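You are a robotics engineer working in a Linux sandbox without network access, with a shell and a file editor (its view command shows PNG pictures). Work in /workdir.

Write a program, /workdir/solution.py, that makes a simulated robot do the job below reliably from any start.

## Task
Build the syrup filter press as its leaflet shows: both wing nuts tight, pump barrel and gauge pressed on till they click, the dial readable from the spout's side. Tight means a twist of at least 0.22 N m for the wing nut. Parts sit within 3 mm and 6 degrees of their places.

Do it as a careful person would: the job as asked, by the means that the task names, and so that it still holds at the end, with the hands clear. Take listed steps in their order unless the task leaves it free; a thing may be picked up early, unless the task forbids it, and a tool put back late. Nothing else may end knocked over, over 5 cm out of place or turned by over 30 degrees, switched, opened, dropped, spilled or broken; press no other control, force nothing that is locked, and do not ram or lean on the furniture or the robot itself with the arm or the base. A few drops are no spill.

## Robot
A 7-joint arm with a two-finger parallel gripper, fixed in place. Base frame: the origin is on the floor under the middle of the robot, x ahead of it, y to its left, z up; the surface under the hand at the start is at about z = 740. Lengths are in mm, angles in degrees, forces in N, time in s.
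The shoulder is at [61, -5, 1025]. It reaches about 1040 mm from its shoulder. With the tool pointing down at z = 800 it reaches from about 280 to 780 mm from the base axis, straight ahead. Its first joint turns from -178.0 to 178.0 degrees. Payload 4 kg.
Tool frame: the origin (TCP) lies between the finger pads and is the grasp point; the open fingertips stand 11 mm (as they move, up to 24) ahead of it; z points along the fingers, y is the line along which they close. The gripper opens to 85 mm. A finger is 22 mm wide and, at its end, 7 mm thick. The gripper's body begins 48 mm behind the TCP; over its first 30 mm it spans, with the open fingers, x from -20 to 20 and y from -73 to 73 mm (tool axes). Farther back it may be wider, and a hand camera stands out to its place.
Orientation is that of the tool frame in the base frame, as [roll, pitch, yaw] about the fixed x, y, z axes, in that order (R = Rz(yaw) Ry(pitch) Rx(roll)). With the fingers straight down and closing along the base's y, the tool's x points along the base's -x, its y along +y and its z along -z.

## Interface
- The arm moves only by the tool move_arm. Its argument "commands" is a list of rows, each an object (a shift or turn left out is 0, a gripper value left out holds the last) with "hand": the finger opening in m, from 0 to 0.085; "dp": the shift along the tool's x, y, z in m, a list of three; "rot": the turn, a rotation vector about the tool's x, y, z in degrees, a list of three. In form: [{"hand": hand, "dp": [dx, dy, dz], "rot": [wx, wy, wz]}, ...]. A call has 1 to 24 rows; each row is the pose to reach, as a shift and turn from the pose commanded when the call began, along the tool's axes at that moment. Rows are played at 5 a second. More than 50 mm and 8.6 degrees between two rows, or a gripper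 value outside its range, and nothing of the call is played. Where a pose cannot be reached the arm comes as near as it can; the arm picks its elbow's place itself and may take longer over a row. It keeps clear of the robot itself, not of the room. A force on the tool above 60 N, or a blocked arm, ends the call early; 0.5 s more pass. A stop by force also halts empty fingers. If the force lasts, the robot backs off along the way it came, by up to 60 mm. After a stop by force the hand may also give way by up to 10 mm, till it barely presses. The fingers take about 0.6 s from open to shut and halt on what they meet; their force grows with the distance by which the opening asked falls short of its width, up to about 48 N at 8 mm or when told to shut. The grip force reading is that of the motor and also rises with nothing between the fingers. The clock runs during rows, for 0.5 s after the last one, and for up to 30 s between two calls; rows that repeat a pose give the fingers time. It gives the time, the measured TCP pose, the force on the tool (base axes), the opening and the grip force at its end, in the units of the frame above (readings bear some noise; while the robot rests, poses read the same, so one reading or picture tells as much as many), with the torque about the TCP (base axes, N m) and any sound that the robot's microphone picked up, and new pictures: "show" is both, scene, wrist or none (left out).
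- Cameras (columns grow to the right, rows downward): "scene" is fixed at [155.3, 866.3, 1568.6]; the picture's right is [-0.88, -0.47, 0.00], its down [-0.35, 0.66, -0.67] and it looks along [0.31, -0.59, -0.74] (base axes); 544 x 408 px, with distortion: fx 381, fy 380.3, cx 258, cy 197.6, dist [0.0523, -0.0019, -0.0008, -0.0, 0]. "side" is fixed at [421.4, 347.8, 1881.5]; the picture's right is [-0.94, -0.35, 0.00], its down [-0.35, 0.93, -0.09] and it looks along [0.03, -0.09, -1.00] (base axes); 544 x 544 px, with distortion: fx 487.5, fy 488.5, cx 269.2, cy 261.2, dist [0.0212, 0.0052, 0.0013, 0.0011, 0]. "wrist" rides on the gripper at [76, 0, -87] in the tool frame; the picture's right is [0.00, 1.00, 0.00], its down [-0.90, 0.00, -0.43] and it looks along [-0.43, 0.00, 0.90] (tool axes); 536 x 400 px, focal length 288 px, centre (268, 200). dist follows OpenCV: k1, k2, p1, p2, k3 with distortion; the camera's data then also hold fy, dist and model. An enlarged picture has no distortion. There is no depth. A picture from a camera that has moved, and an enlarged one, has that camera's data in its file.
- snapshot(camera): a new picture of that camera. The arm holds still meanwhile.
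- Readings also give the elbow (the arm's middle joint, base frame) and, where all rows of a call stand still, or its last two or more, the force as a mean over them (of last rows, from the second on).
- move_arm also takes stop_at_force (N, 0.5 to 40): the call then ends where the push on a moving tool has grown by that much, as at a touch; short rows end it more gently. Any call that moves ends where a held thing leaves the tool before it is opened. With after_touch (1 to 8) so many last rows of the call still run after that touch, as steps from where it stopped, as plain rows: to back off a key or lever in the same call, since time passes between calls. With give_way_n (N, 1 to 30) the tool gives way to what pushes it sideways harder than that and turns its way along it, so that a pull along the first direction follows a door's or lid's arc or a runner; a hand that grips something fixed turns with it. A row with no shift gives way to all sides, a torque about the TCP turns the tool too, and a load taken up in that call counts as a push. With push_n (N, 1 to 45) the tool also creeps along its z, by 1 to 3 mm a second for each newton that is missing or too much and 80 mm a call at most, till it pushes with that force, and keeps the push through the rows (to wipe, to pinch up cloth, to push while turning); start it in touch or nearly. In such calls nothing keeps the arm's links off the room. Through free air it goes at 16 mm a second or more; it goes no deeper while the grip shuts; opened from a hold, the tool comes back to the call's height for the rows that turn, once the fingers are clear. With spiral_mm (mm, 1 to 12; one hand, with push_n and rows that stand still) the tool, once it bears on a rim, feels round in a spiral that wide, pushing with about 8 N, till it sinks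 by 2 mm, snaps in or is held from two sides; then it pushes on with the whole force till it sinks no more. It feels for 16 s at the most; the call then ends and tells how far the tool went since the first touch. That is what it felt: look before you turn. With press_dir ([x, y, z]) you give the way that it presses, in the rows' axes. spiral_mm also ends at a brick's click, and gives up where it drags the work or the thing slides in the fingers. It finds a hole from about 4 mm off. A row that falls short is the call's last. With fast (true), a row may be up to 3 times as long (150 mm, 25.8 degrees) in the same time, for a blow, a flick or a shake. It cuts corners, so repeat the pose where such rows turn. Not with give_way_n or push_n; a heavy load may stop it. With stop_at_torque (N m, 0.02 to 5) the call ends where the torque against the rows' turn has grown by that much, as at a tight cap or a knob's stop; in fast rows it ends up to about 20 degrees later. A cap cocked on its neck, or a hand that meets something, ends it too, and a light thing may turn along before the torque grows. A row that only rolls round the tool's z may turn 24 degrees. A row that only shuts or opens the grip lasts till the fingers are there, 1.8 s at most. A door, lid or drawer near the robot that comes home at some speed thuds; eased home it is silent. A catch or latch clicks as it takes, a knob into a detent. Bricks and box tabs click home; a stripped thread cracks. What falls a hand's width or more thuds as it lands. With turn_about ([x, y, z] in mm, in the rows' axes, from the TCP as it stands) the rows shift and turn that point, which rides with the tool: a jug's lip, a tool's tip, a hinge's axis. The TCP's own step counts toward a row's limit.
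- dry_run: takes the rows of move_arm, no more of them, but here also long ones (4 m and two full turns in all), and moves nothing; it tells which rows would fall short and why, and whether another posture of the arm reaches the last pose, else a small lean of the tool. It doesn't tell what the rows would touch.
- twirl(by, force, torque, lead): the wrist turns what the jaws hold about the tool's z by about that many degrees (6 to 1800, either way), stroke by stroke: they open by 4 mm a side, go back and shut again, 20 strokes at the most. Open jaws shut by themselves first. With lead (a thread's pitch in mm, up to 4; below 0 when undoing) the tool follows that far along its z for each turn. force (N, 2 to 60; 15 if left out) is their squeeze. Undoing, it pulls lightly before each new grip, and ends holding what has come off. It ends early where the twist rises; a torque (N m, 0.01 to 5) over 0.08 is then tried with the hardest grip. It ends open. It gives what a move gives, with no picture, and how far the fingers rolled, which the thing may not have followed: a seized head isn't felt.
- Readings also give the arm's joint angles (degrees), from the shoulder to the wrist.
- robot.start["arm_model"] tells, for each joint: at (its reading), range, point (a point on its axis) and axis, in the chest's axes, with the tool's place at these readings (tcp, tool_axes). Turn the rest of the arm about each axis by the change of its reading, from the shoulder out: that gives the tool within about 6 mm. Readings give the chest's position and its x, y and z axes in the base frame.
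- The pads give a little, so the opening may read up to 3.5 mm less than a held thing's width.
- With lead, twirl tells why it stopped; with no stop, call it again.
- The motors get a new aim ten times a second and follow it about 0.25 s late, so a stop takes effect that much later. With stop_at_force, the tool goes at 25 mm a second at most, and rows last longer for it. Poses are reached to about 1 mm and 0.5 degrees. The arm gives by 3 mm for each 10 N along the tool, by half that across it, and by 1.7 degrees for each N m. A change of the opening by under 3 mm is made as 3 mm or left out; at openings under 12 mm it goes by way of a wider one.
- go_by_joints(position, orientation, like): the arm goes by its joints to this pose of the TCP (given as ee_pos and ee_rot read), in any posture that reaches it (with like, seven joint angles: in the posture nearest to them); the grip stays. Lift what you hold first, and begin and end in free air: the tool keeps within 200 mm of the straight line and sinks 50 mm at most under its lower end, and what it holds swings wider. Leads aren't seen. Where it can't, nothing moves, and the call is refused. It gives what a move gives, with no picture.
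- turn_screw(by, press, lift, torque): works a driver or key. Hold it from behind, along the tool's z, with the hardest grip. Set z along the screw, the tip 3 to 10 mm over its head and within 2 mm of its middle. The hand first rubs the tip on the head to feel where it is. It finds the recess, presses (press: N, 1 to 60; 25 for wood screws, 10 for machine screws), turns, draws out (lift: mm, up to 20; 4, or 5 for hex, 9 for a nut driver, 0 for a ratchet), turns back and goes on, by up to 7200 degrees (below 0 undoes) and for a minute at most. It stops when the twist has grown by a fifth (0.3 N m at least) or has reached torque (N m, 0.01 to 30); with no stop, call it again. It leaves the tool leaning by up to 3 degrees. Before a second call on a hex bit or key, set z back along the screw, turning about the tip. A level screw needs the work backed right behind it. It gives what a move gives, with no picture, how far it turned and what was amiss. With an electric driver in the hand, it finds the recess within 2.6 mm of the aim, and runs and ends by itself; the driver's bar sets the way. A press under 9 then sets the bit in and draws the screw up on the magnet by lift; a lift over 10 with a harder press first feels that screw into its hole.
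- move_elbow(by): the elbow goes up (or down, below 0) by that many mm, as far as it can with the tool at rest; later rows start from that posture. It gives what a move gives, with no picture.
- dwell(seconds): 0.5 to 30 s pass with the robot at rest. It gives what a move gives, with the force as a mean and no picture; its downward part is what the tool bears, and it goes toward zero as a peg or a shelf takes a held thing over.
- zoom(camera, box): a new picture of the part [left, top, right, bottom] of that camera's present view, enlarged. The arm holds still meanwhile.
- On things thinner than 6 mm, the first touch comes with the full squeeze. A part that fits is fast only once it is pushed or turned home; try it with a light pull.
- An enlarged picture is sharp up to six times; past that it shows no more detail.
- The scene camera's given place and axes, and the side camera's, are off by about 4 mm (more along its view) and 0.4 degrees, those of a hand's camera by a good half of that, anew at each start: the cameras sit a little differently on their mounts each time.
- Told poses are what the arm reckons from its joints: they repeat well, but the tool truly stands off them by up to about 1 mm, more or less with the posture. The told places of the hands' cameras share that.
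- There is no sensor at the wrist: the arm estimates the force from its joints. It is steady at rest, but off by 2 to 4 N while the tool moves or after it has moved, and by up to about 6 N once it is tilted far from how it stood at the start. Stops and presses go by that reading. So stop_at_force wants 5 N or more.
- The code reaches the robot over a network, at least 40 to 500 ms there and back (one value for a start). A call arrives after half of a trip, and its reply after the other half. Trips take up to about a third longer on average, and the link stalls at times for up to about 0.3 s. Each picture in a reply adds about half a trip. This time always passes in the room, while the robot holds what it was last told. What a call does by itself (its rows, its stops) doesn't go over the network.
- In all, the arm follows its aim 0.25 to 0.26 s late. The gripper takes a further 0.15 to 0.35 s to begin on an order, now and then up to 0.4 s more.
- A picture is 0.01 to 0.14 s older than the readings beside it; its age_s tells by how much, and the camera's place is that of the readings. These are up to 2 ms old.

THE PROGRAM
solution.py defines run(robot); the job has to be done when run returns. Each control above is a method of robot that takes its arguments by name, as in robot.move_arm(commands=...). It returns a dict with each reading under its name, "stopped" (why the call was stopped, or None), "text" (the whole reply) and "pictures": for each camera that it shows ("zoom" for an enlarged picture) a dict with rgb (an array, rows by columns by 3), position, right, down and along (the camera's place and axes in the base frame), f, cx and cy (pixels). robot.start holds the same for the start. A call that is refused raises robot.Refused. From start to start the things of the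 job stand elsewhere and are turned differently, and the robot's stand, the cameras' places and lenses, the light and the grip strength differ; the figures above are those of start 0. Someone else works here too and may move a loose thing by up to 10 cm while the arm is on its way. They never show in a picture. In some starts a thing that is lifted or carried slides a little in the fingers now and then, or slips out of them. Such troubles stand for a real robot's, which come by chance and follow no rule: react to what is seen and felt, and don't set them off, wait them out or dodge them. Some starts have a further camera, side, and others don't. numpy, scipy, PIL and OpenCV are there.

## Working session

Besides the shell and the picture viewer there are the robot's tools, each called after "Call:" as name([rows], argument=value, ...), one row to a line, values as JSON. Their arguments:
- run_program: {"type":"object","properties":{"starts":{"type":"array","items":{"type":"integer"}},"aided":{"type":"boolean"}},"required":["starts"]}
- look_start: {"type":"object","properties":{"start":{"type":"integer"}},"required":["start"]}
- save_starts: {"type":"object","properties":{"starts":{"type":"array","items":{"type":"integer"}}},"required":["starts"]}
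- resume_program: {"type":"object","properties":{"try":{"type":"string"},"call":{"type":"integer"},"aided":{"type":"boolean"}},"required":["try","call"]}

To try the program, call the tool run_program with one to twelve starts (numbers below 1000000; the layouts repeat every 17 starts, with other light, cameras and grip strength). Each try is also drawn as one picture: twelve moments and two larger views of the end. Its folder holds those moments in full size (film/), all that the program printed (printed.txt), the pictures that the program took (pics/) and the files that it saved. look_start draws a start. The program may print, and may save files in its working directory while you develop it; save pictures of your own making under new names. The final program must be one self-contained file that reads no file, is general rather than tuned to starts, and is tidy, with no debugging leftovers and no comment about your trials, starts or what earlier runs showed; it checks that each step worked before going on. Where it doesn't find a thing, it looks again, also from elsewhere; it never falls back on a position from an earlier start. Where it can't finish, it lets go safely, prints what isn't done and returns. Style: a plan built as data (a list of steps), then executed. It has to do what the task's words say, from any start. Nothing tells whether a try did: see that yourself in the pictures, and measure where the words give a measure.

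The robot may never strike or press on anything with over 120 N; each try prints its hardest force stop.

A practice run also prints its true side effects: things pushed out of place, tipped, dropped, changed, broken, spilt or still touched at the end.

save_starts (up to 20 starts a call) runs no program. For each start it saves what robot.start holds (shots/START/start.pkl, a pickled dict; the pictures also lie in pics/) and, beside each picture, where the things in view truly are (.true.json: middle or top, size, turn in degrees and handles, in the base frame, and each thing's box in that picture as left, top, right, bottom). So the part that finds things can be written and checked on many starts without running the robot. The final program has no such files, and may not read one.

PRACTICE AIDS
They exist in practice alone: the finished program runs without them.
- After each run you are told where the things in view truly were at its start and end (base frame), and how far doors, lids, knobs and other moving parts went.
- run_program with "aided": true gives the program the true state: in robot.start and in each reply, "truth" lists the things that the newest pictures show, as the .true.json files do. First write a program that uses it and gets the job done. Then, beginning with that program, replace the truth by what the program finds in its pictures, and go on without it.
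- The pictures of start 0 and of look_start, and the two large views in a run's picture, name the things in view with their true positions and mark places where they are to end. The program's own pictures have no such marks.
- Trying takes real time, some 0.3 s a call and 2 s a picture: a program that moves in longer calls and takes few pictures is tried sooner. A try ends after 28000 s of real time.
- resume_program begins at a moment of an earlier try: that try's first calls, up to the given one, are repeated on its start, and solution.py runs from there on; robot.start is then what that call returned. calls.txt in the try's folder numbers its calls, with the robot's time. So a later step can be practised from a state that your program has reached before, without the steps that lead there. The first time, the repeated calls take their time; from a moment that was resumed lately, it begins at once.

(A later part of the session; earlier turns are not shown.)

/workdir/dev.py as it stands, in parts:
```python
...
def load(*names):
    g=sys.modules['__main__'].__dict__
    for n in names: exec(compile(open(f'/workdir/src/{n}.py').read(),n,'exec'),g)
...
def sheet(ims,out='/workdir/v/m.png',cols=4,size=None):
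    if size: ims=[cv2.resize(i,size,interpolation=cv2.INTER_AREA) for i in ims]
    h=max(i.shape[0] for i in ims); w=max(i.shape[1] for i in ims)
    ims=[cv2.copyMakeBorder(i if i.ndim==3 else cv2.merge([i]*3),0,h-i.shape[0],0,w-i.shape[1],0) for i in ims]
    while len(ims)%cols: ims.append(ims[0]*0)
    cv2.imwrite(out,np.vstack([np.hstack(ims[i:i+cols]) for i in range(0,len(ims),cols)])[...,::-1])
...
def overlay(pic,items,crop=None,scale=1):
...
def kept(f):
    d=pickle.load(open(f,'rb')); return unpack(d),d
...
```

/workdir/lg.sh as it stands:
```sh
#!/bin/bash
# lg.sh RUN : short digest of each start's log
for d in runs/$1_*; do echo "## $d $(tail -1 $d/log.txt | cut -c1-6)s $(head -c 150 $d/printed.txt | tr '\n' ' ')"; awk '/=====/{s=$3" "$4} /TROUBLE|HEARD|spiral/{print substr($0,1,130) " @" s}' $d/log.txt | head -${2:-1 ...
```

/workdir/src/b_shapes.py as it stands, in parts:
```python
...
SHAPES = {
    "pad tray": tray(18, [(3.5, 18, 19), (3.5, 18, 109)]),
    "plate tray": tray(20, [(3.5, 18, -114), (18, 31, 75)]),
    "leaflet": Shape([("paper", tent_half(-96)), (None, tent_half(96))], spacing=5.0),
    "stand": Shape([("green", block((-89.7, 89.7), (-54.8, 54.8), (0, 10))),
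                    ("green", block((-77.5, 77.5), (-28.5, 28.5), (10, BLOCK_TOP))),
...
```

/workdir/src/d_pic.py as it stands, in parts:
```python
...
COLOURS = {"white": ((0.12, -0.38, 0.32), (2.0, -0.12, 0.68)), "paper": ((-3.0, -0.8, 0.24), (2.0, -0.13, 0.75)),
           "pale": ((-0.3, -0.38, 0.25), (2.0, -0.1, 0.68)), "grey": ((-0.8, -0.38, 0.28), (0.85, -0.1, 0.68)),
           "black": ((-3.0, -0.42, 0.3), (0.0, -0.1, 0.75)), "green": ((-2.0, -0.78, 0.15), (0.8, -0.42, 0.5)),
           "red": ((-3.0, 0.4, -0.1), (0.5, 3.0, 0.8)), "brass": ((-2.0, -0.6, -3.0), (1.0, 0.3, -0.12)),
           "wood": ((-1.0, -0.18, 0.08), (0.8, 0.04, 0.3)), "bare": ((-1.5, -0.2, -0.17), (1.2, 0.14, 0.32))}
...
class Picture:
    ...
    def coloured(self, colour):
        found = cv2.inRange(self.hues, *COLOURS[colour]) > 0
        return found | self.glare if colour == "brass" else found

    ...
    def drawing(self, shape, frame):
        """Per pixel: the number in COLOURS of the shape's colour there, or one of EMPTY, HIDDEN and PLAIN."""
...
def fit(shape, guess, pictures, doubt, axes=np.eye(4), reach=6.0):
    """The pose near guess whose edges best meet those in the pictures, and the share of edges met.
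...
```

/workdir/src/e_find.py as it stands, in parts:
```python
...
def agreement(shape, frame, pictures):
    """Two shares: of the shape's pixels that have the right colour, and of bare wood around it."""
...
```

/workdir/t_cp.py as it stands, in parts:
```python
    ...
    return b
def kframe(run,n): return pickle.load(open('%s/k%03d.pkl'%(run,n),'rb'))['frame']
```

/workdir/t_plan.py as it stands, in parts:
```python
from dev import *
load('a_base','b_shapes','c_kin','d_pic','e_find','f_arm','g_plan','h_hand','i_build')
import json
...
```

Call:
run_program(starts=[22,23,25,27,30])

```text
start 22: the program ran to its end; ended at 535 s after 332 calls; force stops 0; side effects: fp head is still touched; picture: runs/017_start22/film.png
truly, at the start (base frame, mm): filter press stand middle [369.0, 394.0, 809.0], turned -136.0 degrees; filter pad middle [33.0, 664.0, 760.0], turned 40.0 degrees; open frame middle [418.0, 265.0, 764.0], turned 41.0 degrees; filter pad middle [90.0, 597.0, 760.0], turned 40.0 degrees; waffle plate middle [533.0, 132.0, 764.0], turned 41.0 degrees; filter pad middle [147.0, 529.0, 760.0], turned 40.0 degrees; open frame middle [576.0, -2.0, 758.0], turned -125.0 degrees; filter pad middle [204.0, 462.0, 760.0], turned 40.0 degrees; head plate middle [476.0, 199.0, 771.0], turned 41.0 degrees; pump plunger middle [682.0, 303.0, 792.0], turned -53.0 degrees; wing nut middle [227.0, 670.0, 755.0], turned 31.0 degrees; wing nut middle [289.0, 563.0, 757.0], turned -50.0 degrees; pump barrel middle [591.0, 275.0, 762.0], turned -141.0 degrees; pressure gauge middle [631.0, 122.0, 760.0], turned -179.0 degrees; press plate tray middle [536.0, 193.0, 750.0], turned -49.0 degrees
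truly, at the end (base frame, mm): filter press stand middle [369.0, 394.0, 809.0], turned -136.0 degrees; filter pad middle [369.0, 392.0, 809.0], turned 43.0 degrees; open frame middle [368.0, 394.0, 835.0], turned 44.0 degrees; filter pad middle [368.0, 394.0, 843.0], turned 44.0 degrees; waffle plate middle [368.0, 395.0, 818.0], turned 43.0 degrees; filter pad middle [369.0, 394.0, 792.0], turned 44.0 degrees; open frame middle [369.0, 394.0, 801.0], turned -136.0 degrees; filter pad middle [369.0, 393.0, 826.0], turned 44.0 degrees; head plate middle [472.0, 198.0, 1194.0], turned 41.0 degrees; pump plunger middle [682.0, 303.0, 792.0], turned -53.0 degrees; wing nut middle [224.0, 669.0, 755.0], turned 30.0 degrees; wing nut middle [289.0, 563.0, 757.0], turned -50.0 degrees; pump barrel middle [591.0, 275.0, 763.0], turned -141.0 degrees; pressure gauge middle [631.0, 122.0, 760.0], turned -179.0 degrees
Stopped, as there is no room to set the head down. Not done: head plate, first wing nut, second wing nut, gauge, pump barrel, plunger.

start 23: the program ran to its end; ended at 2737 s after 1417 calls; force stops 0; side effects: none; picture: runs/017_start23/film.png
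truly, at the start (base frame, mm): filter press stand middle [481.0, 81.0, 809.0], turned -83.0 degrees; filter pad middle [428.0, 497.0, 760.0], turned 0.0 degrees; open frame middle [430.0, -85.0, 764.0], turned 0.0 degrees; filter pad middle [428.0, 409.0, 760.0], turned 0.0 degrees; waffle plate middle [430.0, -261.0, 764.0], turned 0.0 degrees; filter pad middle [428.0, 321.0, 760.0], turned 0.0 degrees; open frame middle [528.0, -378.0, 760.0], turned -1.0 degrees; filter pad middle [428.0, 233.0, 760.0], turned 0.0 degrees; head plate middle [430.0, -173.0, 771.0], turned 0.0 degrees; pump plunger middle [647.0, -142.0, 792.0], turned -167.0 degrees; wing nut middle [565.0, 399.0, 755.0], turned 106.0 degrees; wing nut middle [558.0, 231.0, 755.0], turned 32.0 degrees; pump barrel middle [580.0, -262.0, 786.0], turned 163.0 degrees; pressure gauge middle [560.0, -77.0, 760.0], turned -142.0 degrees; press plate tray middle [472.0, -217.0, 750.0], turned -90.0 degrees
truly, at the end (base frame, mm): filter press stand middle [481.0, 81.0, 809.0], turned -83.0 degrees; filter pad middle [481.0, 81.0, 792.0], turned -83.0 degrees; open frame middle [480.0, 81.0, 835.0], turned 97.0 degrees; filter pad middle [481.0, 81.0, 843.0], turned -83.0 degrees; waffle plate middle [481.0, 81.0, 818.0], turned 97.0 degrees; filter pad middle [481.0, 81.0, 809.0], turned -83.0 degrees; open frame middle [483.0, 80.0, 801.0], turned 97.0 degrees; filter pad middle [481.0, 83.0, 826.0], turned -83.0 degrees; head plate middle [481.0, 81.0, 859.0], turned -83.0 degrees; pump plunger middle [647.0, -142.0, 792.0], turned -167.0 degrees; wing nut middle [489.0, 16.0, 873.0], turned -7.0 degrees; wing nut middle [474.0, 147.0, 873.0], turned 13.0 degrees; pump barrel middle [580.0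, -262.0, 786.0], turned 163.0 degrees; pressure gauge middle [483.0, 58.0, 876.0], turned -84.0 degrees; press plate tray middle [472.0, -217.0, 750.0], turned -90.0 degrees
Stopped, as the barrel was not found. Not done: pump barrel, plunger.

start 25: the program ran to its end; ended at 1557 s after 648 calls; force stops 0; side effects: none; picture: runs/017_start25/film.png
truly, at the start (base frame, mm): filter press stand middle [262.0, 470.0, 809.0], turned -130.0 degrees; filter pad middle [-49.0, 725.0, 760.0], turned 45.0 degrees; open frame middle [346.0, 315.0, 764.0], turned 45.0 degrees; filter pad middle [13.0, 663.0, 760.0], turned 45.0 degrees; waffle plate middle [470.0, 191.0, 764.0], turned 45.0 degrees; filter pad middle [76.0, 600.0, 760.0], turned 45.0 degrees; open frame middle [572.0, 154.0, 764.0], turned -132.0 degrees; filter pad middle [138.0, 538.0, 760.0], turned 45.0 degrees; head plate middle [373.0, 208.0, 771.0], turned -127.0 degrees; pump plunger middle [461.0, 300.0, 798.0], turned -64.0 degrees; wing nut middle [161.0, 733.0, 755.0], turned 29.0 degrees; wing nut middle [214.0, 646.0, 757.0], turned -45.0 degrees; pump barrel middle [610.0, 363.0, 756.0], turned 38.0 degrees; pressure gauge middle [450.0, 395.0, 760.0], turned -45.0 degrees; filter pad tray middle [74.0, 661.0, 749.0], turned -45.0 degrees; filter press leaflet middle [487.0, 640.0, 873.0], turned -52.0 degrees
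truly, at the end (base frame, mm): filter press stand middle [261.0, 471.0, 809.0], turned -130.0 degrees; filter pad middle [261.0, 471.0, 826.0], turned 50.0 degrees; open frame middle [262.0, 471.0, 835.0], turned 50.0 degrees; filter pad middle [262.0, 471.0, 792.0], turned 51.0 degrees; waffle plate middle [261.0, 471.0, 818.0], turned 50.0 degrees; filter pad middle [262.0, 471.0, 843.0], turned 50.0 degrees; open frame middle [262.0, 471.0, 801.0], turned -130.0 degrees; filter pad middle [262.0, 471.0, 809.0], turned 51.0 degrees; head plate middle [261.0, 471.0, 859.0], turned -130.0 degrees; pump plunger middle [461.0, 301.0, 798.0], turned -64.0 degrees; wing nut middle [304.0, 521.0, 873.0], turned 66.0 degrees; wing nut middle [220.0, 420.0, 873.0], turned -86.0 degrees; pump barrel middle [610.0, 363.0, 756.0], turned 38.0 degrees; pressure gauge middle [450.0, 395.0, 760.0], turned -45.0 degrees; filter press leaflet middle [487.0, 640.0, 873.0], turned -52.0 degrees; press plate tray middle [469.0, 252.0, 750.0], turned -45.0 degrees
Stopped, as the gauge is not where it was. Not done: gauge, pump barrel, plunger.

start 27: the program ran to its end; ended at 2762 s after 1747 calls; force stops 0; side effects: none; picture: runs/017_start27/film.png
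truly, at the start (base frame, mm): filter press stand middle [509.0, 186.0, 809.0], turned -89.0 degrees; filter pad middle [428.0, 597.0, 760.0], turned 0.0 degrees; open frame middle [424.0, 25.0, 764.0], turned 0.0 degrees; filter pad middle [428.0, 509.0, 760.0], turned 0.0 degrees; waffle plate middle [423.0, -151.0, 764.0], turned 0.0 degrees; filter pad middle [428.0, 421.0, 760.0], turned 0.0 degrees; open frame middle [350.0, -250.0, 761.0], turned 155.0 degrees; filter pad middle [428.0, 333.0, 760.0], turned 0.0 degrees; head plate middle [423.0, -63.0, 771.0], turned 0.0 degrees; pump plunger middle [575.0, -144.0, 798.0], turned 13.0 degrees; wing nut middle [645.0, 466.0, 749.0], turned 142.0 degrees; wing nut middle [558.0, 355.0, 757.0], turned -90.0 degrees; pump barrel middle [644.0, -121.0, 756.0], turned -143.0 degrees; pressure gauge middle [554.0, 8.0, 760.0], turned -90.0 degrees; filter pad tray middle [470.0, 465.0, 749.0], turned -90.0 degrees; filter press leaflet middle [720.0, 202.0, 873.0], turned -90.0 degrees
truly, at the end (base frame, mm): filter press stand middle [509.0, 186.0, 809.0], turned -89.0 degrees; filter pad middle [508.0, 186.0, 826.0], turned -89.0 degrees; open frame middle [508.0, 186.0, 835.0], turned 91.0 degrees; filter pad middle [510.0, 186.0, 809.0], turned -89.0 degrees; waffle plate middle [509.0, 186.0, 818.0], turned 91.0 degrees; filter pad middle [509.0, 187.0, 792.0], turned -89.0 degrees; open frame middle [509.0, 187.0, 801.0], turned -89.0 degrees; filter pad middle [508.0, 186.0, 843.0], turned -89.0 degrees; head plate middle [509.0, 186.0, 859.0], turned -89.0 degrees; pump plunger middle [575.0, -144.0, 798.0], turned 13.0 degrees; wing nut middle [508.0, 252.0, 873.0], turned 0.0 degrees; wing nut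 middle [510.0, 120.0, 873.0], turned -145.0 degrees; pump barrel middle [424.0, -224.0, 786.0], turned 148.0 degrees; pressure gauge middle [510.0, 163.0, 876.0], turned -90.0 degrees
Stopped, as the barrel was not found. Not done: pump barrel, plunger.

start 30: the program ran to its end; ended at 3015 s after 1342 calls; force stops 0; side effects: none; picture: runs/017_start30/film.png
truly, at the start (base frame, mm): filter press stand middle [532.0, 168.0, 809.0], turned -16.0 degrees; filter pad middle [478.0, 597.0, 760.0], turned 0.0 degrees; open frame middle [420.0, 23.0, 764.0], turned 3.0 degrees; filter pad middle [478.0, 509.0, 760.0], turned 0.0 degrees; waffle plate middle [394.0, -148.0, 762.0], turned -175.0 degrees; filter pad middle [478.0, 421.0, 760.0], turned 0.0 degrees; open frame middle [439.0, -284.0, 760.0], turned -12.0 degrees; filter pad middle [478.0, 333.0, 760.0], turned 0.0 degrees; head plate middle [425.0, -65.0, 771.0], turned 3.0 degrees; pump plunger middle [696.0, -74.0, 792.0], turned -142.0 degrees; wing nut middle [697.0, 492.0, 749.0], turned -167.0 degrees; wing nut middle [608.0, 355.0, 757.0], turned -90.0 degrees; pump barrel middle [555.0, -129.0, 762.0], turned 126.0 degrees; pressure gauge middle [551.0, 13.0, 760.0], turned -87.0 degrees; press plate tray middle [469.0, -106.0, 750.0], turned -87.0 degrees; filter press leaflet middle [789.0, 192.0, 873.0], turned -94.0 degrees
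truly, at the end (base frame, mm): filter press stand middle [532.0, 168.0, 809.0], turned -16.0 degrees; filter pad middle [533.0, 167.0, 809.0], turned -16.0 degrees; open frame middle [532.0, 167.0, 835.0], turned -16.0 degrees; filter pad middle [533.0, 168.0, 843.0], turned -16.0 degrees; waffle plate middle [532.0, 167.0, 818.0], turned 164.0 degrees; filter pad middle [532.0, 168.0, 826.0], turned -16.0 degrees; open frame middle [533.0, 168.0, 801.0], turned -16.0 degrees; filter pad middle [533.0, 168.0, 792.0], turned -16.0 degrees; head plate middle [532.0, 167.0, 859.0], turned -16.0 degrees; pump plunger middle [696.0, -74.0, 792.0], turned -142.0 degrees; wing nut middle [595.0, 150.0, 873.0], turned 53.0 degrees; wing nut middle [468.0, 186.0, 873.0], turned -95.0 degrees; pump barrel middle [659.0, -138.0, 780.0], turned 146.0 degrees; pressure gauge middle [554.0, 161.0, 876.0], turned -14.0 degrees; press plate tray middle [469.0, -106.0, 750.0], turned -87.0 degrees
Stopped, as the barrel was not found. Not done: pump barrel, plunger.
```

```bash
cd /workdir; ./lg.sh 017 9 | cut -c1-140; tail -12 runs/017_start22/log.txt | cut -c1-130; awk '/== gauge/{p=1} p' runs/017_start25/log.txt | cut -c1-120 | head -16;  awk '/== gauge/{p=1} p' runs/017_start23/log.txt | cut -c1-120 | head -40
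```

```text
## runs/017_start22   535 s Stopped, as there is no room to set the head down. Not done: head plate, first wing nut, second wing nut, gauge,
  159 spiral it sank and bears again, or is h [0.7 0.2 -1.8] [0.3 0.8 1.0] @first frame
  219 spiral it sank and bears again, or is h [0.7 -2.0 -0.8] [0.3 0.4 0.7] @second pad
  327 spiral it sank and bears again, or is h [-0.2 -1.3 -1.5] [-0.1 0.3 0.1] @third pad
  457 TROUBLE there is no room to set the head down @head plate
  467 TROUBLE there is no room to set the head down @head plate
  472 TROUBLE there is no room to set the head down @head plate
  477 TROUBLE there is no room to set the head down @head plate
  481 TROUBLE there is no room to set the head down @head plate
  486 TROUBLE there is no room to set the head down @head plate
## runs/017_start23  2726 s Stopped, as the barrel was not found. Not done: pump barrel, plunger. 
  346 spiral it sank and bears again, or is h [-2.0 0.5 -1.6] [-0.4 0.2 1.0] @third pad
 1441    HEARD snap @gauge 
 1614 TROUBLE the barrel was not found @pump barrel
 1836 TROUBLE the barrel was not found @pump barrel
 2062 TROUBLE the barrel was not found @pump barrel
 2278 TROUBLE the barrel was not found @pump barrel
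 2500 TROUBLE the barrel was not found @pump barrel
 2726 TROUBLE the barrel was not found @pump barrel
## runs/017_start25  1544 s Stopped, as the gauge is not where it was. Not done: gauge, pump barrel, plunger. 
  398 TROUBLE there is no room to take the frame @second frame
  460 spiral it sank and bears again, or is h [2.3 0.3 -0.9] [0.8 -2.7 0.5] @second frame
  534 spiral  [1.1 0.1 6.3] [2.7 -4.2 9.0] @fourth pad
  667 spiral it sank and bears again, or is h [-2.4 -1.3 4.3] [1.0 -0.2 0.3] @first wing
 1432 TROUBLE the gauge is not where it was @gauge 
 1455 TROUBLE the gauge is not where it was @gauge 
 1479 TROUBLE the gauge is not where it was @gauge 
 1500 TROUBLE the gauge is not where it was @gauge 
 1520 TROUBLE the gauge is not where it was @gauge 
## runs/017_start27  2755 s Stopped, as the barrel was not found. Not done: pump barrel, plunger. 
  878 spiral it sank and bears again, or is h [-0.6 2.3 3.8] [-2.3 -1.4 0.1] @second wing
 1458 TROUBLE the gauge does not stay in its place @gauge 
 1597    HEARD snap @gauge 
 1599 TROUBLE the arm was stopped: stopped in row 5: the held thing left the tool; the commanded pose is now the measured one @gauge 
 1874 TROUBLE the barrel was not found @pump barrel
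 2045 TROUBLE the barrel was not found @pump barrel
 2216 TROUBLE the barrel was not found @pump barrel
 2395 TROUBLE the barrel was not found @pump barrel
 2574 TROUBLE the barrel was not found @pump barrel
## runs/017_start30  3003 s Stopped, as the barrel was not found. Not done: pump barrel, plunger. 
  352 spiral it sank and bears again, or is h [-0.0 1.7 6.6] [0.1 0.2 0.3] @third pad
  472 spiral it sank and bears again, or is h [0.9 1.3 5.7] [1.1 1.0 1.3] @fourth pad
  988 spiral it sank and bears again, or is h [-1.3 -0.7 6.0] [0.6 -0.4 1.0] @second wing
 1388    HEARD snap @gauge 
 1698 TROUBLE the barrel was not found @pump barrel
 1968 TROUBLE the barrel was not found @pump barrel
 2234 TROUBLE the barrel was not found @pump barrel
 2490 TROUBLE the barrel was not found @pump barrel
 2759 TROUBLE the barrel was not found @pump barrel
  457 TROUBLE there is no room to set the head down
  467 TROUBLE there is no room to set the head down
  472 TROUBLE there is no room to set the head down
  477 TROUBLE there is no room to set the head down
  481 TROUBLE there is no room to set the head down
  486 TROUBLE there is no room to set the head down
  491 TROUBLE there is no room to set the head down
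  500 TROUBLE there is no room to set the head down
  509 TROUBLE there is no room to set the head down
  518 TROUBLE there is no room to set the head down
  528 TROUBLE there is no room to set the head down
  535 TROUBLE there is no room to set the head down
 1398 ===== gauge
 1406 search gauge 0.18 [450.2 395.3 746.2] 0.33 k122 k123
 1415 search gauge 0.63 [450.8 393.6 746.0] 2.76
 1419 search gauge 0.68 [449.7 394.8 746.3] 0.20 k124 k125
 1419   tray 0.45 [-5.0 2.4 -0.3]
 1419 sits gauge [203.1 -57.7 -115.0] 83.90 0.20
 1419 grip gauge 36 True slant 0.20 [0.0 -0.0 30.0]
 1429 measure gauge 0.22 [-0.1 -0.0 -0.9] [-0.1 -0.0 -1.0] k126
 1429 grip gauge 36 True slant 0.17 [0.0 -0.0 30.0]
 1432 measure gauge 0.04 [0.3 -0.0 -0.7] [0.1 -0.1 0.6] k127
 1432 TROUBLE the gauge is not where it was
 1444 search gauge 0.63 [449.4 394.6 746.1] 2.22
 1448 search gauge 0.47 [449.8 394.9 745.7] 0.32 k128 k129
 1448   tray 0.46 [-0.1 0.6 -0.4]
 1448 sits gauge [203.2 -57.5 -115.6] 85.42 0.32
 1448 grip gauge 36 True slant 0.32 [0.0 -0.0 30.0]
 1281 ===== gauge
 1288 search barrel 0.09 [688.4 85.0 764.1] 92.00
 1288 search barrel 0.09 [688.4 85.0 764.1] 92.00
 1290 search gauge 0.58 [560.9 -77.1 746.3] 0.75 k126 k127
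 1290   tray 0.42 [-2.2 -2.3 -0.0]
 1290 sits gauge [76.5 -135.5 -115.7] 61.39 0.75
 1290 grip gauge 36 True slant 0.66 [-0.0 -0.0 30.0]
 1299 measure gauge 0.66 [0.0 -0.1 -0.2] [-0.3 0.3 1.9] k128
 1299 grip gauge 36 True slant 0.31 [-0.0 -0.0 39.0]
 1301 measure gauge 0.57 [-0.2 0.0 -0.2] [-0.1 -0.0 -0.0] k129
 1306 at grip None [0.1 -0.0 -0.4] [0.4 -1.0 1.1]
 1308 gripped 35.60 32.30 [0.3 -0.9 3.7]
 1310 held gauge 0.48 [0.6 0.2 -3.0] [0.5 -2.9 5.0] k130
 1322 measure stand 0.45 [0.2 0.3 -0.5] [0.1 -0.1 -0.1] k131
 1322 measure head 0.68 [-0.4 -0.7 0.0] [0.1 -0.1 0.3] k132
 1324 held gauge 0.03 [-1.1 -0.2 2.9] [-0.6 2.6 -5.0] k133
 1330 held gauge 0.09 [-1.3 -0.3 2.9] [-0.5 2.3 -4.9] k134
 1334 down TOUCH [0.2 0.5 3.6] [0.3 -0.2 0.5] slant 3.31
 1340 search barrel 0.01 [476.1 323.0 763.1] 88.98
 1340 search barrel 0.01 [476.1 323.0 763.1] 88.98
 1342 search gauge 0.63 [586.4 139.5 740.7] 0.77 k135 k136
 1342   tray 0.43 [-0.5 0.9 0.1]
 1342 sits gauge [102.4 81.7 -120.7] 28.55 0.77
 1342 grip gauge 36 True slant 0.69 [0.0 0.0 30.0]
 1345 measure gauge 0.66 [-0.4 0.1 -0.6] [-0.2 0.4 0.5] k137
 1345 grip gauge 36 True slant 0.48 [-0.0 -0.0 30.0]
 1347 measure gauge 0.73 [-0.7 0.2 0.1] [-0.1 0.2 -0.6] k138
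 1352 at grip None [-0.2 0.3 -0.0] [1.1 0.6 1.1]
 1355 gripped 35.60 32.60 [1.2 0.6 1.1]
 1356 held gauge 0.07 [-0.3 0.2 -0.2] [-0.1 -0.4 -0.3] k139
 1364 measure stand 0.54 [-0.0 -0.3 0.2] [-0.0 -0.1 0.1] k140
 1364 measure head 0.55 [-0.0 0.1 0.0] [-0.0 -0.0 -0.2] k141
 1368 held gauge 0.03 [-0.4 0.2 -0.2] [-0.1 -0.3 -4.9] k142
 1374 held gauge 0.41 [-0.5 0.3 -0.2] [-0.2 -0.4 -4.9] k143
 1379 down TOUCH [0.3 0.1 0.0] [-1.1 0.7 0.2] slant 0.22
 1384 search barrel 0.03 [594.7 -265.9 748.3] 5.06
 1384 search barrel 0.03 [594.7 -265.9 748.3] 5.06
 1387 search gauge 0.66 [542.9 -162.7 746.7] 0.27 k144 k145
 1387   tray 0.37 [0.0 -2.3 0.1]
 1387 sits gauge [59.1 -220.3 -115.0] 7.18 0.27
```

```bash
cd /workdir; export OMP_NUM_THREADS=1; awk '/== pump/{p=1} p' runs/017_start23/log.txt | grep " k[0-9]" | cut -c1-100 | head -3;  awk '/== pump/{p=1} p' runs/017_start27/log.txt | grep " k[0-9]" | cut -c1-100 | head -12; awk '/== pump/{p=1} p' runs/017_start30/log.txt | grep " k[0-9]" | cut -c1-100 | head -9; awk '/touch/{p=1} /== pump/{p=0} p' runs/017_start{23,27,30}/log.txt | cut -c1-110
```

```text
 1494 search barrel 0.11 [580.6 -263.2 744.7] 0.21 k157 k158
 1510 search barrel 0.16 [580.5 -262.3 744.6] 0.11 k159 k160
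 1524 search barrel 0.15 [580.7 -263.0 744.7] 0.11 k161 k162
 1618 search barrel 0.32 [667.7 -153.4 756.4] 90.53 k222 k223
 1629 measure barrel 0.37 [-0.2 0.0 -0.5] [0.1 0.1 0.1] k224
 1638 measure barrel 0.32 [-0.4 0.0 -0.3] [-0.1 -0.1 0.5] k225
 1645 held barrel 0.34 [0.0 -0.5 -0.4] [0.6 11.6 0.6] k226
 1652 held barrel 0.42 [-0.5 0.3 0.6] [-0.3 12.1 -0.3] k227
 1663 search barrel 0.34 [442.4 -261.2 761.7] 89.87 k228 k229
 1671 measure barrel 0.28 [-0.1 0.4 -0.1] [1.4 0.4 -0.8] k230
 1674 measure barrel 0.36 [0.4 -1.2 -0.7] [0.6 0.4 -0.0] k231
 1681 held barrel 0.44 [-1.6 0.2 0.5] [0.2 -1.8 0.0] k232
 1690 held barrel 0.25 [0.0 0.1 0.0] [0.1 -0.1 -0.1] k233
 1708 search barrel 0.12 [434.2 -419.4 760.9] 88.85 k234 k235
 1719 search barrel 0.00 [434.2 -419.6 757.5] 83.10 k236 k237
 1405 search barrel 0.29 [523.2 -153.0 761.6] 89.82 k132 k133
 1418 measure barrel 0.21 [-0.2 0.2 0.6] [-0.4 0.5 -0.2] k134
 1421 measure barrel 0.32 [-1.8 -1.5 -0.8] [0.6 -0.8 0.4] k135
 1430 held barrel 0.39 [0.1 0.5 -0.8] [-0.1 -0.0 -0.1] k136
 1443 held barrel 0.25 [0.1 -0.0 -0.2] [-0.0 -0.0 0.0] k137
 1465 search barrel 0.10 [659.4 -138.1 739.0] 0.13 k138 k139
 1484 search barrel 0.15 [659.2 -137.7 738.6] 0.04 k140 k141
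 1502 search barrel 0.14 [658.8 -137.4 741.0] 0.41 k142 k143
 1565 search barrel 0.01 [177.5 344.5 748.2] 4.40 k145 k146
 1434 touch TOUCH [-0.3 -0.1 -0.4] [-0.7 0.0 1.3]
 1436 push 10 [-0.1 0.1 -0.6] [-3.1 -0.2 10.4] 14.00
 1437 push 15 [-0.0 0.1 -0.7] [-4.2 -0.5 14.5] 14.00
 1439 push 20 [0.1 0.1 -0.8] [-5.5 -0.8 20.1] 14.30
 1441    HEARD snap
 1441 push 25 [-0.1 0.0 -2.1] [-7.2 -0.6 25.9] 14.90
 1442 up [0.4 -0.4 7.4] [-0.9 1.3 -0.8] 13.50
 1447 measure stand 0.65 [0.8 -0.3 -0.1] [-0.0 -0.0 -0.1] k154
 1447 measure gauge 0.74 [-0.8 0.5 -0.9] [-0.3 -0.2 0.2] k155
 1447 sits gauge [-0.2 0.0 1.8] 0.63 0.38
 1447 CHECKPOINT 11 call 717 cpu 205
 1588 touch TOUCH [0.4 0.1 -0.1] [-3.4 0.1 1.1]
 1590 push 10 [0.4 0.1 -0.2] [-5.3 -0.5 9.2] 14.40
 1591 push 15 [0.4 0.1 -0.3] [-6.7 -1.1 14.5] 14.40
 1593 push 20 [0.5 0.1 -0.4] [-8.3 -1.8 21.4] 14.40
 1594 push 25 [0.6 0.1 -0.4] [-9.2 -2.1 25.0] 14.80
 1596 push 30 [0.6 0.1 -0.5] [-10.6 -2.5 30.3] 14.80
 1597    HEARD snap
 1597 push 35 [-0.6 0.1 -1.4] [-13.2 -3.5 34.5] 13.00
 1599    STOP move_arm stopped in row 5: the held thing left the tool; the commanded pose is now the measured 
 1599 TROUBLE the arm was stopped: stopped in row 5: the held thing left the tool; the commanded pose is now t
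 1608 touch TOUCH [0.3 -0.3 -1.2] [-1.3 -0.3 0.4]
 1609 up [0.3 0.1 19.8] [-1.9 -0.1 -0.2] 14.00
 1613 measure stand 0.59 [-0.2 0.2 -0.5] [-0.0 0.1 0.0] k220
 1613 measure gauge 0.72 [-0.1 -0.5 -0.7] [0.1 -0.0 0.2] k221
 1613 sits gauge [0.0 -0.2 1.4] 0.32 0.11
 1613 CHECKPOINT 11 call 970 cpu 208
 1378 touch TOUCH [0.1 -0.1 0.1] [1.8 -0.3 1.3]
 1379 push 10 [0.2 -0.0 -0.1] [0.1 -2.0 10.5] 13.60
 1381 push 15 [0.3 -0.0 -0.1] [-1.2 -2.4 15.3] 13.60
 1383 push 20 [0.5 -0.0 -0.2] [-4.1 -1.8 19.6] 13.90
 1385 push 25 [0.5 -0.0 -0.3] [-6.0 -2.3 26.2] 13.90
 1387 push 30 [0.5 -0.0 -0.4] [-5.9 -1.9 30.8] 13.90
 1388    HEARD snap
 1388 push 35 [0.5 -0.1 -1.2] [-8.0 -2.3 34.8] 13.90
 1390 up [-0.0 -0.4 -0.9] [1.9 -1.2 2.0] 13.60
 1395 measure stand 0.55 [0.3 0.3 -1.3] [0.0 0.0 -0.2] k130
 1395 measure gauge 0.79 [-0.0 -0.1 1.0] [0.1 -0.2 0.4] k131
 1395 sits gauge [0.1 -0.1 2.4] 1.30 0.24
 1395 CHECKPOINT 11 call 609 cpu 186
```

```bash
cd /workdir; export OMP_NUM_THREADS=1; cat > t_m.py <<'E'
# t_m.py run:n,n,n ... : picture with overlay + mask of the right colours
from dev import *
load('a_base','b_shapes','c_kin','d_pic','e_find','g_plan')
top,bot=[],[]
for a in sys.argv[1:]:
    r,ns=a.split(':'); run=sorted(glob.glob('runs/*'+r))[-1]
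    for n in ns.split(','):
        p,d=kept('%s/k%03d.pkl'%(run,int(n))); S=SHAPES[d['kind']]; F,e=fit(S,d['frame'],[p],[1,1,1,1,1,1]); c,b=agreement(S,F,[p]); dr=p.drawing(S,F)
        im=overlay(p,[(S,F,(255,0,0))]); cv2.putText(im,'%s e%.2f c%.2f'%(n,e,c),(4,22),0,.8,(0,0,255),2); top.append(im); s=''
        for i,col in enumerate(COLOURS):
            m=cv2.erode(np.uint8(dr==i),np.ones((5,5)))>0
            if m.sum()>50: s+=' %s %.2f '%(col,p.coloured(col)[m].mean())+' '.join('%.2f..%.2f'%tuple(np.percentile(p.hues[m][:,j],(10,90))) for j in range(3))+';'
        print(r,n,s)
sheet(top,cols=4,size=(402,300))
E
python3 t_m.py 017_start23:157,158,133,139 017_start27:222,225,227,233 017_start30:132,135,138,141 017_start25:122,126,127,124
```

```text
017_start23 157  grey 0.34 -0.29..-0.01 -0.26..0.01 -0.01..0.50; black 1.00 -1.78..-1.19 -0.31..-0.27 0.50..0.53; brass 0.87 -0.50..-0.32 0.06..0.11 -0.25..-0.11;
017_start23 158  grey 0.34 -0.34..-0.05 -0.26..0.02 -0.01..0.50; black 1.00 -1.69..-1.15 -0.30..-0.27 0.50..0.53; brass 0.78 -0.62..-0.29 0.05..0.17 -0.33..-0.07;
017_start23 133  white 0.15 -0.51..0.19 -0.27..-0.25 0.48..0.49;
017_start23 139  white 0.24 -0.58..0.24 -0.27..-0.25 0.47..0.49;
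017_start27 222  grey 0.86 -0.30..0.02 -0.24..-0.06 0.24..0.50; brass 0.77 -0.45..0.13 -0.23..0.18 -0.65..0.49;
017_start27 225  grey 0.76 -0.22..0.16 -0.24..-0.00 0.04..0.50; brass 0.69 -0.41..0.34 -0.23..0.22 -0.92..0.49;
017_start27 227  grey 0.83 -0.57..0.05 -0.24..-0.08 0.23..0.51; brass 0.88 -0.88..0.17 -0.06..0.19 -0.80..-0.05;
017_start27 233  grey 0.53 -0.75..0.17 -0.26..-0.03 0.10..0.52; black 1.00 -2.29..-1.57 -0.33..-0.23 0.46..0.53; brass 0.91 -0.36..-0.25 0.07..0.13 -0.37..-0.13;
017_start30 132  grey 0.90 -0.27..0.49 -0.27..-0.12 0.29..0.50; black 0.62 -0.17..-0.10 -0.15..-0.11 0.26..0.33; brass 0.99 -0.41..0.21 -0.06..0.12 -0.39..-0.21;
017_start30 135  grey 0.87 -0.33..-0.08 -0.23..-0.07 0.21..0.46; black 0.90 -2.28..-1.35 -0.27..-0.12 0.31..0.49; brass 0.48 -0.57..-0.16 -0.07..0.03 -0.23..0.07;
017_start30 138  grey 0.33 -0.27..-0.04 -0.25..0.02 -0.02..0.48; black 1.00 -1.56..-1.10 -0.28..-0.25 0.49..0.51; brass 1.00 -0.47..-0.33 0.12..0.20 -0.59..-0.35;
017_start30 141  grey 0.40 -0.34..-0.02 -0.25..0.03 -0.08..0.49; black 1.00 -1.23..-0.84 -0.28..-0.25 0.49..0.52; brass 1.00 -0.54..-0.33 0.13..0.17 -0.46..-0.33;
017_start25 122  white 0.26 -0.12..0.31 -0.30..-0.25 0.47..0.52;
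017_start25 126  white 0.23 -0.14..0.29 -0.30..-0.25 0.47..0.52;
017_start25 127  white 0.18 -0.23..0.27 -0.29..-0.23 0.44..0.51;
017_start25 124  white 0.87 -0.05..0.39 -0.29..-0.25 0.48..0.52;
```

View /workdir/v/m.png

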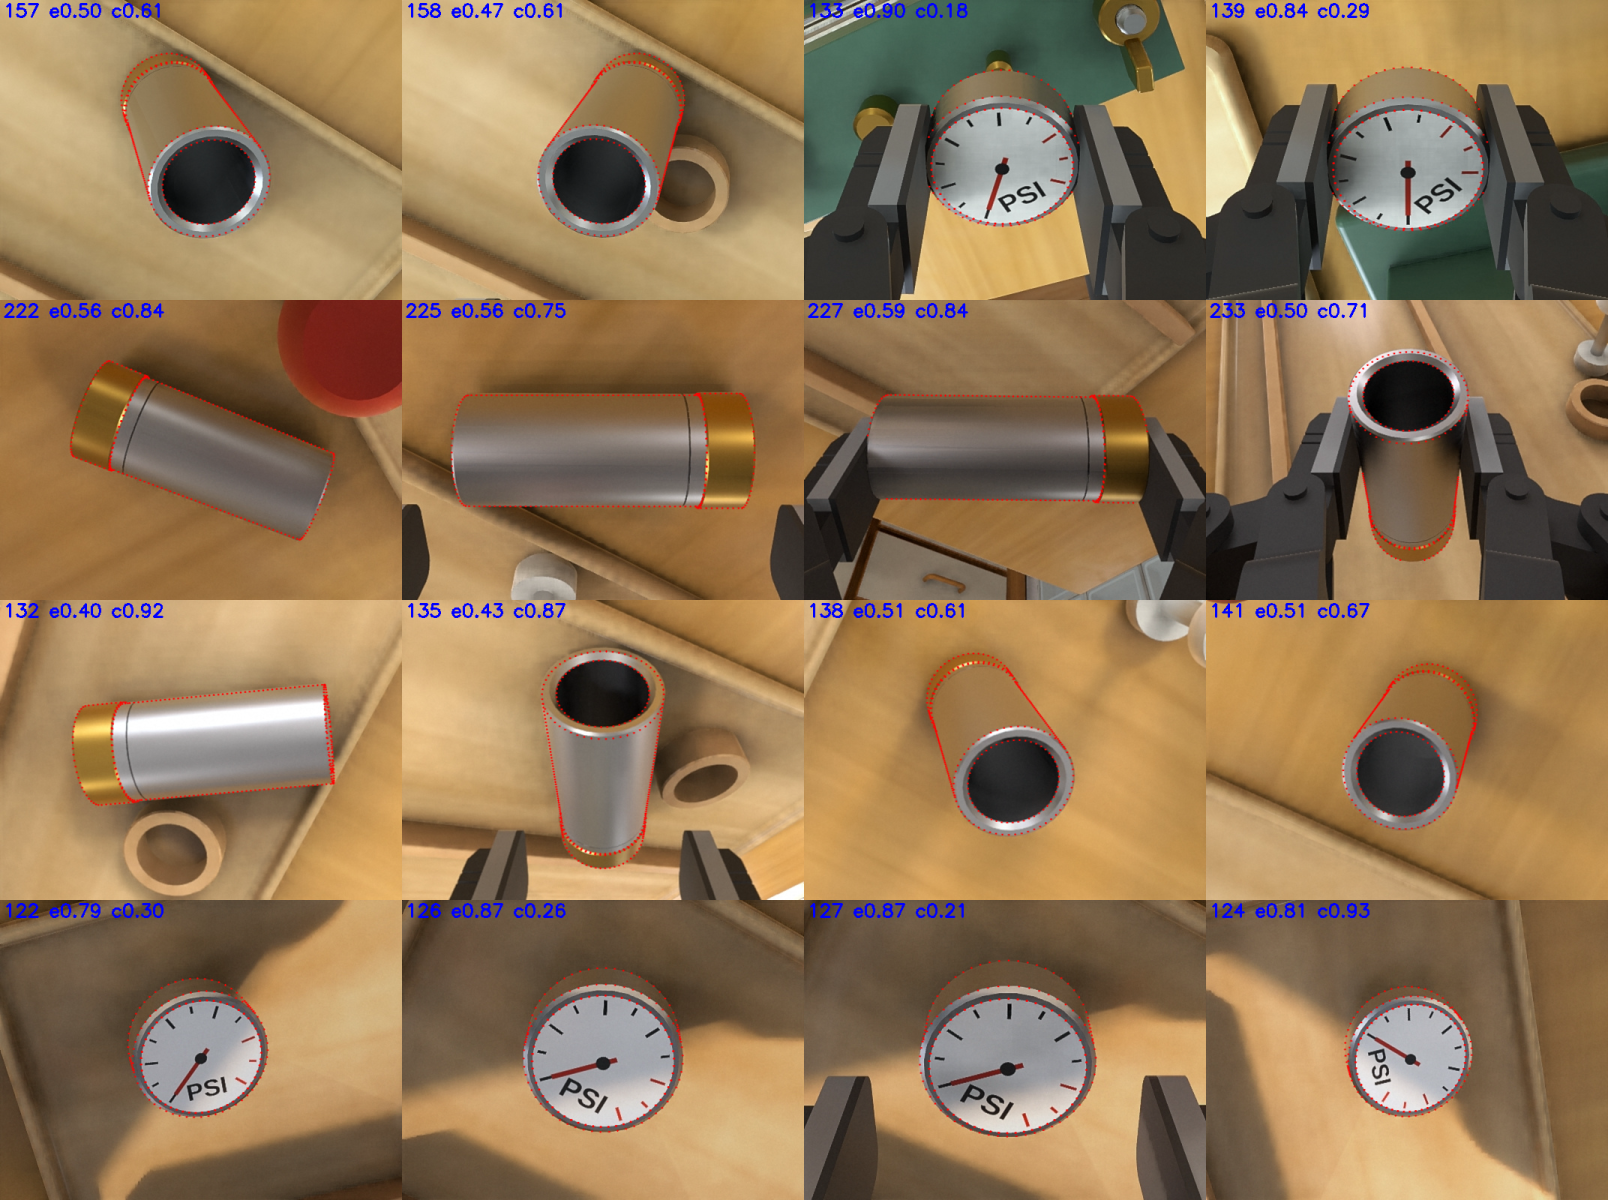

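```bash
cd /workdir; awk '$1>440 && $1<460' runs/017_start22/log.txt | cut -c1-120; echo; awk '$1>1672 && $1<1712' runs/017_start27/log.txt | cut -c1-120; echo; awk '/== gauge/{p=1} /touch/{p=0} p' runs/017_start27/log.txt | grep "held\|down\|sits\|slide" | cut -c1-100 | head -14; echo; awk '$1>378 && $1<425' runs/017_start25/log.txt | cut -c1-110; awk '/== first wing/{p=1} /== gauge/{p=0} p' runs/017_start23/log.txt | grep -v "tray\|measure stand" | cut -c1-130 | head -60
```

```text
  447 measure head 0.78 [0.1 -0.0 0.3] [0.0 0.2 0.0] k67
  447 grip head 58.00 True slant 10.01 [1.3 0.0 14.8]
  449 measure head 0.72 [-0.0 0.0 -0.0] [0.2 0.3 -0.0] k68
  454 at grip None [-0.0 0.2 -0.2] [0.3 1.4 1.1]
  455 gripped 58.00 33.00 [-0.1 2.0 0.7]
  457 held head 0.66 [-0.0 0.1 0.1] [0.4 -0.2 -0.0] k69
  457 TROUBLE there is no room to set the head down

 1674 measure barrel 0.36 [0.4 -1.2 -0.7] [0.6 0.4 -0.0] k231
 1678 at grip None [-0.3 0.3 0.2] [-3.5 -0.5 0.9]
 1679 gripped 32.00 36.70 [-3.0 -1.1 1.5]
 1681 held barrel 0.44 [-1.6 0.2 0.5] [0.2 -1.8 0.0] k232
 1690 held barrel 0.25 [0.0 0.1 0.0] [0.1 -0.1 -0.1] k233
 1694 down TOUCH [0.1 0.3 -1.6] [-0.8 -1.8 -0.2] slant 71.00
 1704   gone barrel 0.59 [424.1 -224.0 784.0]
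 1704 search barrel 0.36 [434.5 -421.0 760.1] 87.96
 1704 search barrel 0.36 [434.5 -421.0 760.1] 87.96
 1708 search barrel 0.12 [434.2 -419.4 760.9] 88.85 k234 k235

 1164 sits gauge [44.8 -155.4 -115.7] 0.59 0.29
 1180 held gauge 0.42 [-0.5 0.1 -0.1] [-0.1 -0.4 0.3] k124
 1190 held gauge 0.00 [0.4 -0.1 -0.2] [0.3 0.4 -0.2] k127
 1195 held gauge 0.27 [0.2 0.1 -0.0] [-0.0 0.3 -0.1] k128
 1199 down TOUCH [0.6 -0.0 1.1] [-2.9 0.5 1.5] slant 0.58
 1206 sits gauge [-79.4 188.5 -114.6] 29.61 0.60
 1218 held gauge 0.49 [-1.1 -0.1 0.7] [-0.4 -0.9 -0.1] k133
 1227 held gauge 0.04 [-0.1 0.1 0.2] [-0.2 -0.1 -0.0] k136
 1232 held gauge 0.42 [0.0 -0.0 0.0] [0.0 0.0 0.0] k137
 1236 down TOUCH [0.4 0.6 1.0] [-2.1 -0.5 0.4] slant 0.71
 1243 sits gauge [-80.8 189.6 -115.1] 28.99 0.27
 1255 held gauge 0.48 [-0.9 0.1 0.4] [-0.0 -0.5 -0.2] k142
 1263 held gauge 0.18 [0.2 -0.0 -0.1] [0.1 0.1 0.0] k145
 1268 held gauge 0.48 [-0.1 0.0 0.1] [-0.0 -0.0 0.1] k146

  380 slide None [-0.3 0.4 -1.1] [-0.1 -1.8 2.1]
  390 search pad 0.86 [261.2 471.4 824.1] 0.14 k45 k46
  390 sits third pad [-0.1 0.6 -0.6] 0.34 0.14
  390 CHECKPOINT 5 call 212 cpu 111
  390 ===== second frame
  398 search frame 0.79 [346.1 315.3 757.0] 0.62 k47 k48
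  398   tray 0.48 [3.4 -0.1 -0.2]
  398 search head 0.73 [372.3 207.9 758.3] 1.43
  398 sits second frame [84.8 -155.5 -72.7] 5.46 0.62
  398 TROUBLE there is no room to take the frame
  416 search frame 0.81 [346.0 315.3 757.5] 0.74 k49 k50
  416   tray 0.49 [-0.2 -0.1 -0.1]
  416 search head 0.74 [372.3 208.0 758.8] 0.92
  416 sits second frame [84.7 -155.5 -72.2] 5.50 0.74
  416 grip frame 58.00 True slant 0.74 [0.0 0.0 23.5]
  424 measure frame 0.82 [0.2 0.1 0.4] [0.3 -0.0 0.1] k51
  424 grip frame 58.00 True slant 0.52 [-0.1 -0.0 23.5]
  526 ===== first wing nut
  532 search barrel 0.00 [618.7 463.8 764.6] 89.90
  532 search barrel 0.00 [618.7 463.8 764.6] 89.90
  535 search nut 0.69 [554.8 393.5 753.7] 89.91 k74 k75
  535 sits first wing nut [66.3 378.0 -109.1] 89.91 89.91
  535 grip nut 38 True slant 10.00 [4.8 14.4 19.8]
  547 measure nut 0.61 [-0.1 -0.1 -0.4] [-0.1 1.8 0.7] k76
  547 grip nut 38 True slant 10.00 [5.1 15.0 19.4]
  549 measure nut 0.53 [-0.5 -0.4 -0.9] [0.2 -0.5 -0.6] k77
  554 at grip None [-0.1 0.0 -0.2] [0.2 0.5 0.2]
  556 gripped 37.30 32.60 [0.3 0.7 2.5]
  558 held nut 0.71 [-2.0 -0.3 2.3] [-0.3 0.2 -0.6] k78
  570 held nut 0.74 [0.7 -0.0 -0.5] [-0.2 2.0 0.6] k79
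  576 down TOUCH [0.0 0.7 -2.6] [-1.0 1.8 3.8] slant 58.51
  587   gone nut 0.51 [602.0 58.6 751.4]
  587 search barrel 0.00 [472.3 201.5 747.8] 3.31
  587 search nut 0.61 [598.8 65.8 740.4] 3.19
  587 search barrel 0.00 [467.1 198.2 749.3] 1.40
  591 search nut 0.73 [598.6 65.6 739.6] 0.63 k80 k81
  591 sits first wing nut [110.1 50.1 -123.2] 0.63 0.63
  591 grip nut 38 True slant 0.23 [0.0 -0.1 28.8]
  596 measure nut 0.81 [-0.3 0.5 -2.0] [-0.4 -0.0 0.1] k82
  596 grip nut 38 True slant 0.03 [0.0 -0.0 28.8]
  598 measure nut 0.80 [0.1 -0.1 -0.6] [0.2 0.2 -0.0] k83
  603 at grip None [-0.3 -0.2 -0.4] [-1.1 -0.1 0.8]
  605 gripped 38.10 32.30 [-1.0 -0.1 0.8]
  607 held nut 0.81 [-0.8 -0.3 3.5] [0.0 -0.7 -0.3] k84
  614 held nut 0.80 [0.4 0.0 -0.5] [-0.0 0.6 0.2] k86
  619 over [-0.4 -0.1 3.3] [-0.1 0.1 0.2] [-1.3 0.9 0.9]
  621 slide TOUCH [-0.5 0.9 5.7] [-0.6 2.0 1.6]
  626 search barrel 0.09 [132.0 177.9 763.8] 82.19
  626 search barrel 0.09 [132.0 177.9 763.8] 82.19
  630 search nut 0.52 [489.2 16.1 868.4] 0.99 k87 k88
  630 sits first wing nut [-0.3 0.5 6.3] 0.99 0.99
  648 straddle None [0.1 0.1 0.2] 107.70
  717 twirl None 1030.00 -165.80 55.60
  720 measure nut 0.68 [0.7 -0.3 -2.5] [-0.6 -0.7 52.1] k90
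  720 sits first wing nut [0.5 0.3 3.7] 0.93 0.93
  737 straddle None [-0.3 -0.0 -0.6] -18.10
  804 twirl None 920.00 -175.50 56.40
  808 measure nut 0.65 [0.1 -0.0 -3.4] [0.0 -0.2 -19.7] k92
  808 sits first wing nut [0.6 0.2 0.3] 1.02 1.02
  833 straddle None [-0.3 0.1 0.1] 141.50
  850 twirl the twist at the wrist rose to the torque asked for 153.00 50.30 25.90
  854 measure nut 0.53 [-0.3 0.0 0.4] [-1.9 0.5 147.8] k94
  854 sits first wing nut [0.3 0.3 0.7] 0.80 0.80
  854 CHECKPOINT 9 call 429 cpu 172
  854 ===== second wing nut
  858 search barrel 0.00
  858 search barrel 0.00
  861 search nut 0.60 [549.5 239.0 754.8] 89.84 k95 k96
  861 sits second wing nut [75.1 92.3 -107.1] 89.84 89.84
  861 grip nut 11 False slant 0.00 [9.7 26.6 5.6]
  866 measure nut 0.61 [0.0 0.2 0.4] [0.3 0.0 -0.1] k97
  866 grip nut 11 False slant 0.00 [9.8 26.5 5.5]
  869 measure nut 0.73 [-0.2 -0.5 -0.4] [-0.0 0.2 0.0] k98
  874 at grip None [-0.1 0.1 -0.8] [-0.6 1.0 0.9]
  875 gripped 11.10 25.40 [-0.6 0.9 1.1]
  877 held nut 0.79 [-0.3 -0.3 -1.0] [0.8 -13.1 -1.3] k99
  880 held nut 0.81 [-0.2 0.1 0.5] [0.1 -0.0 0.2] k100
```

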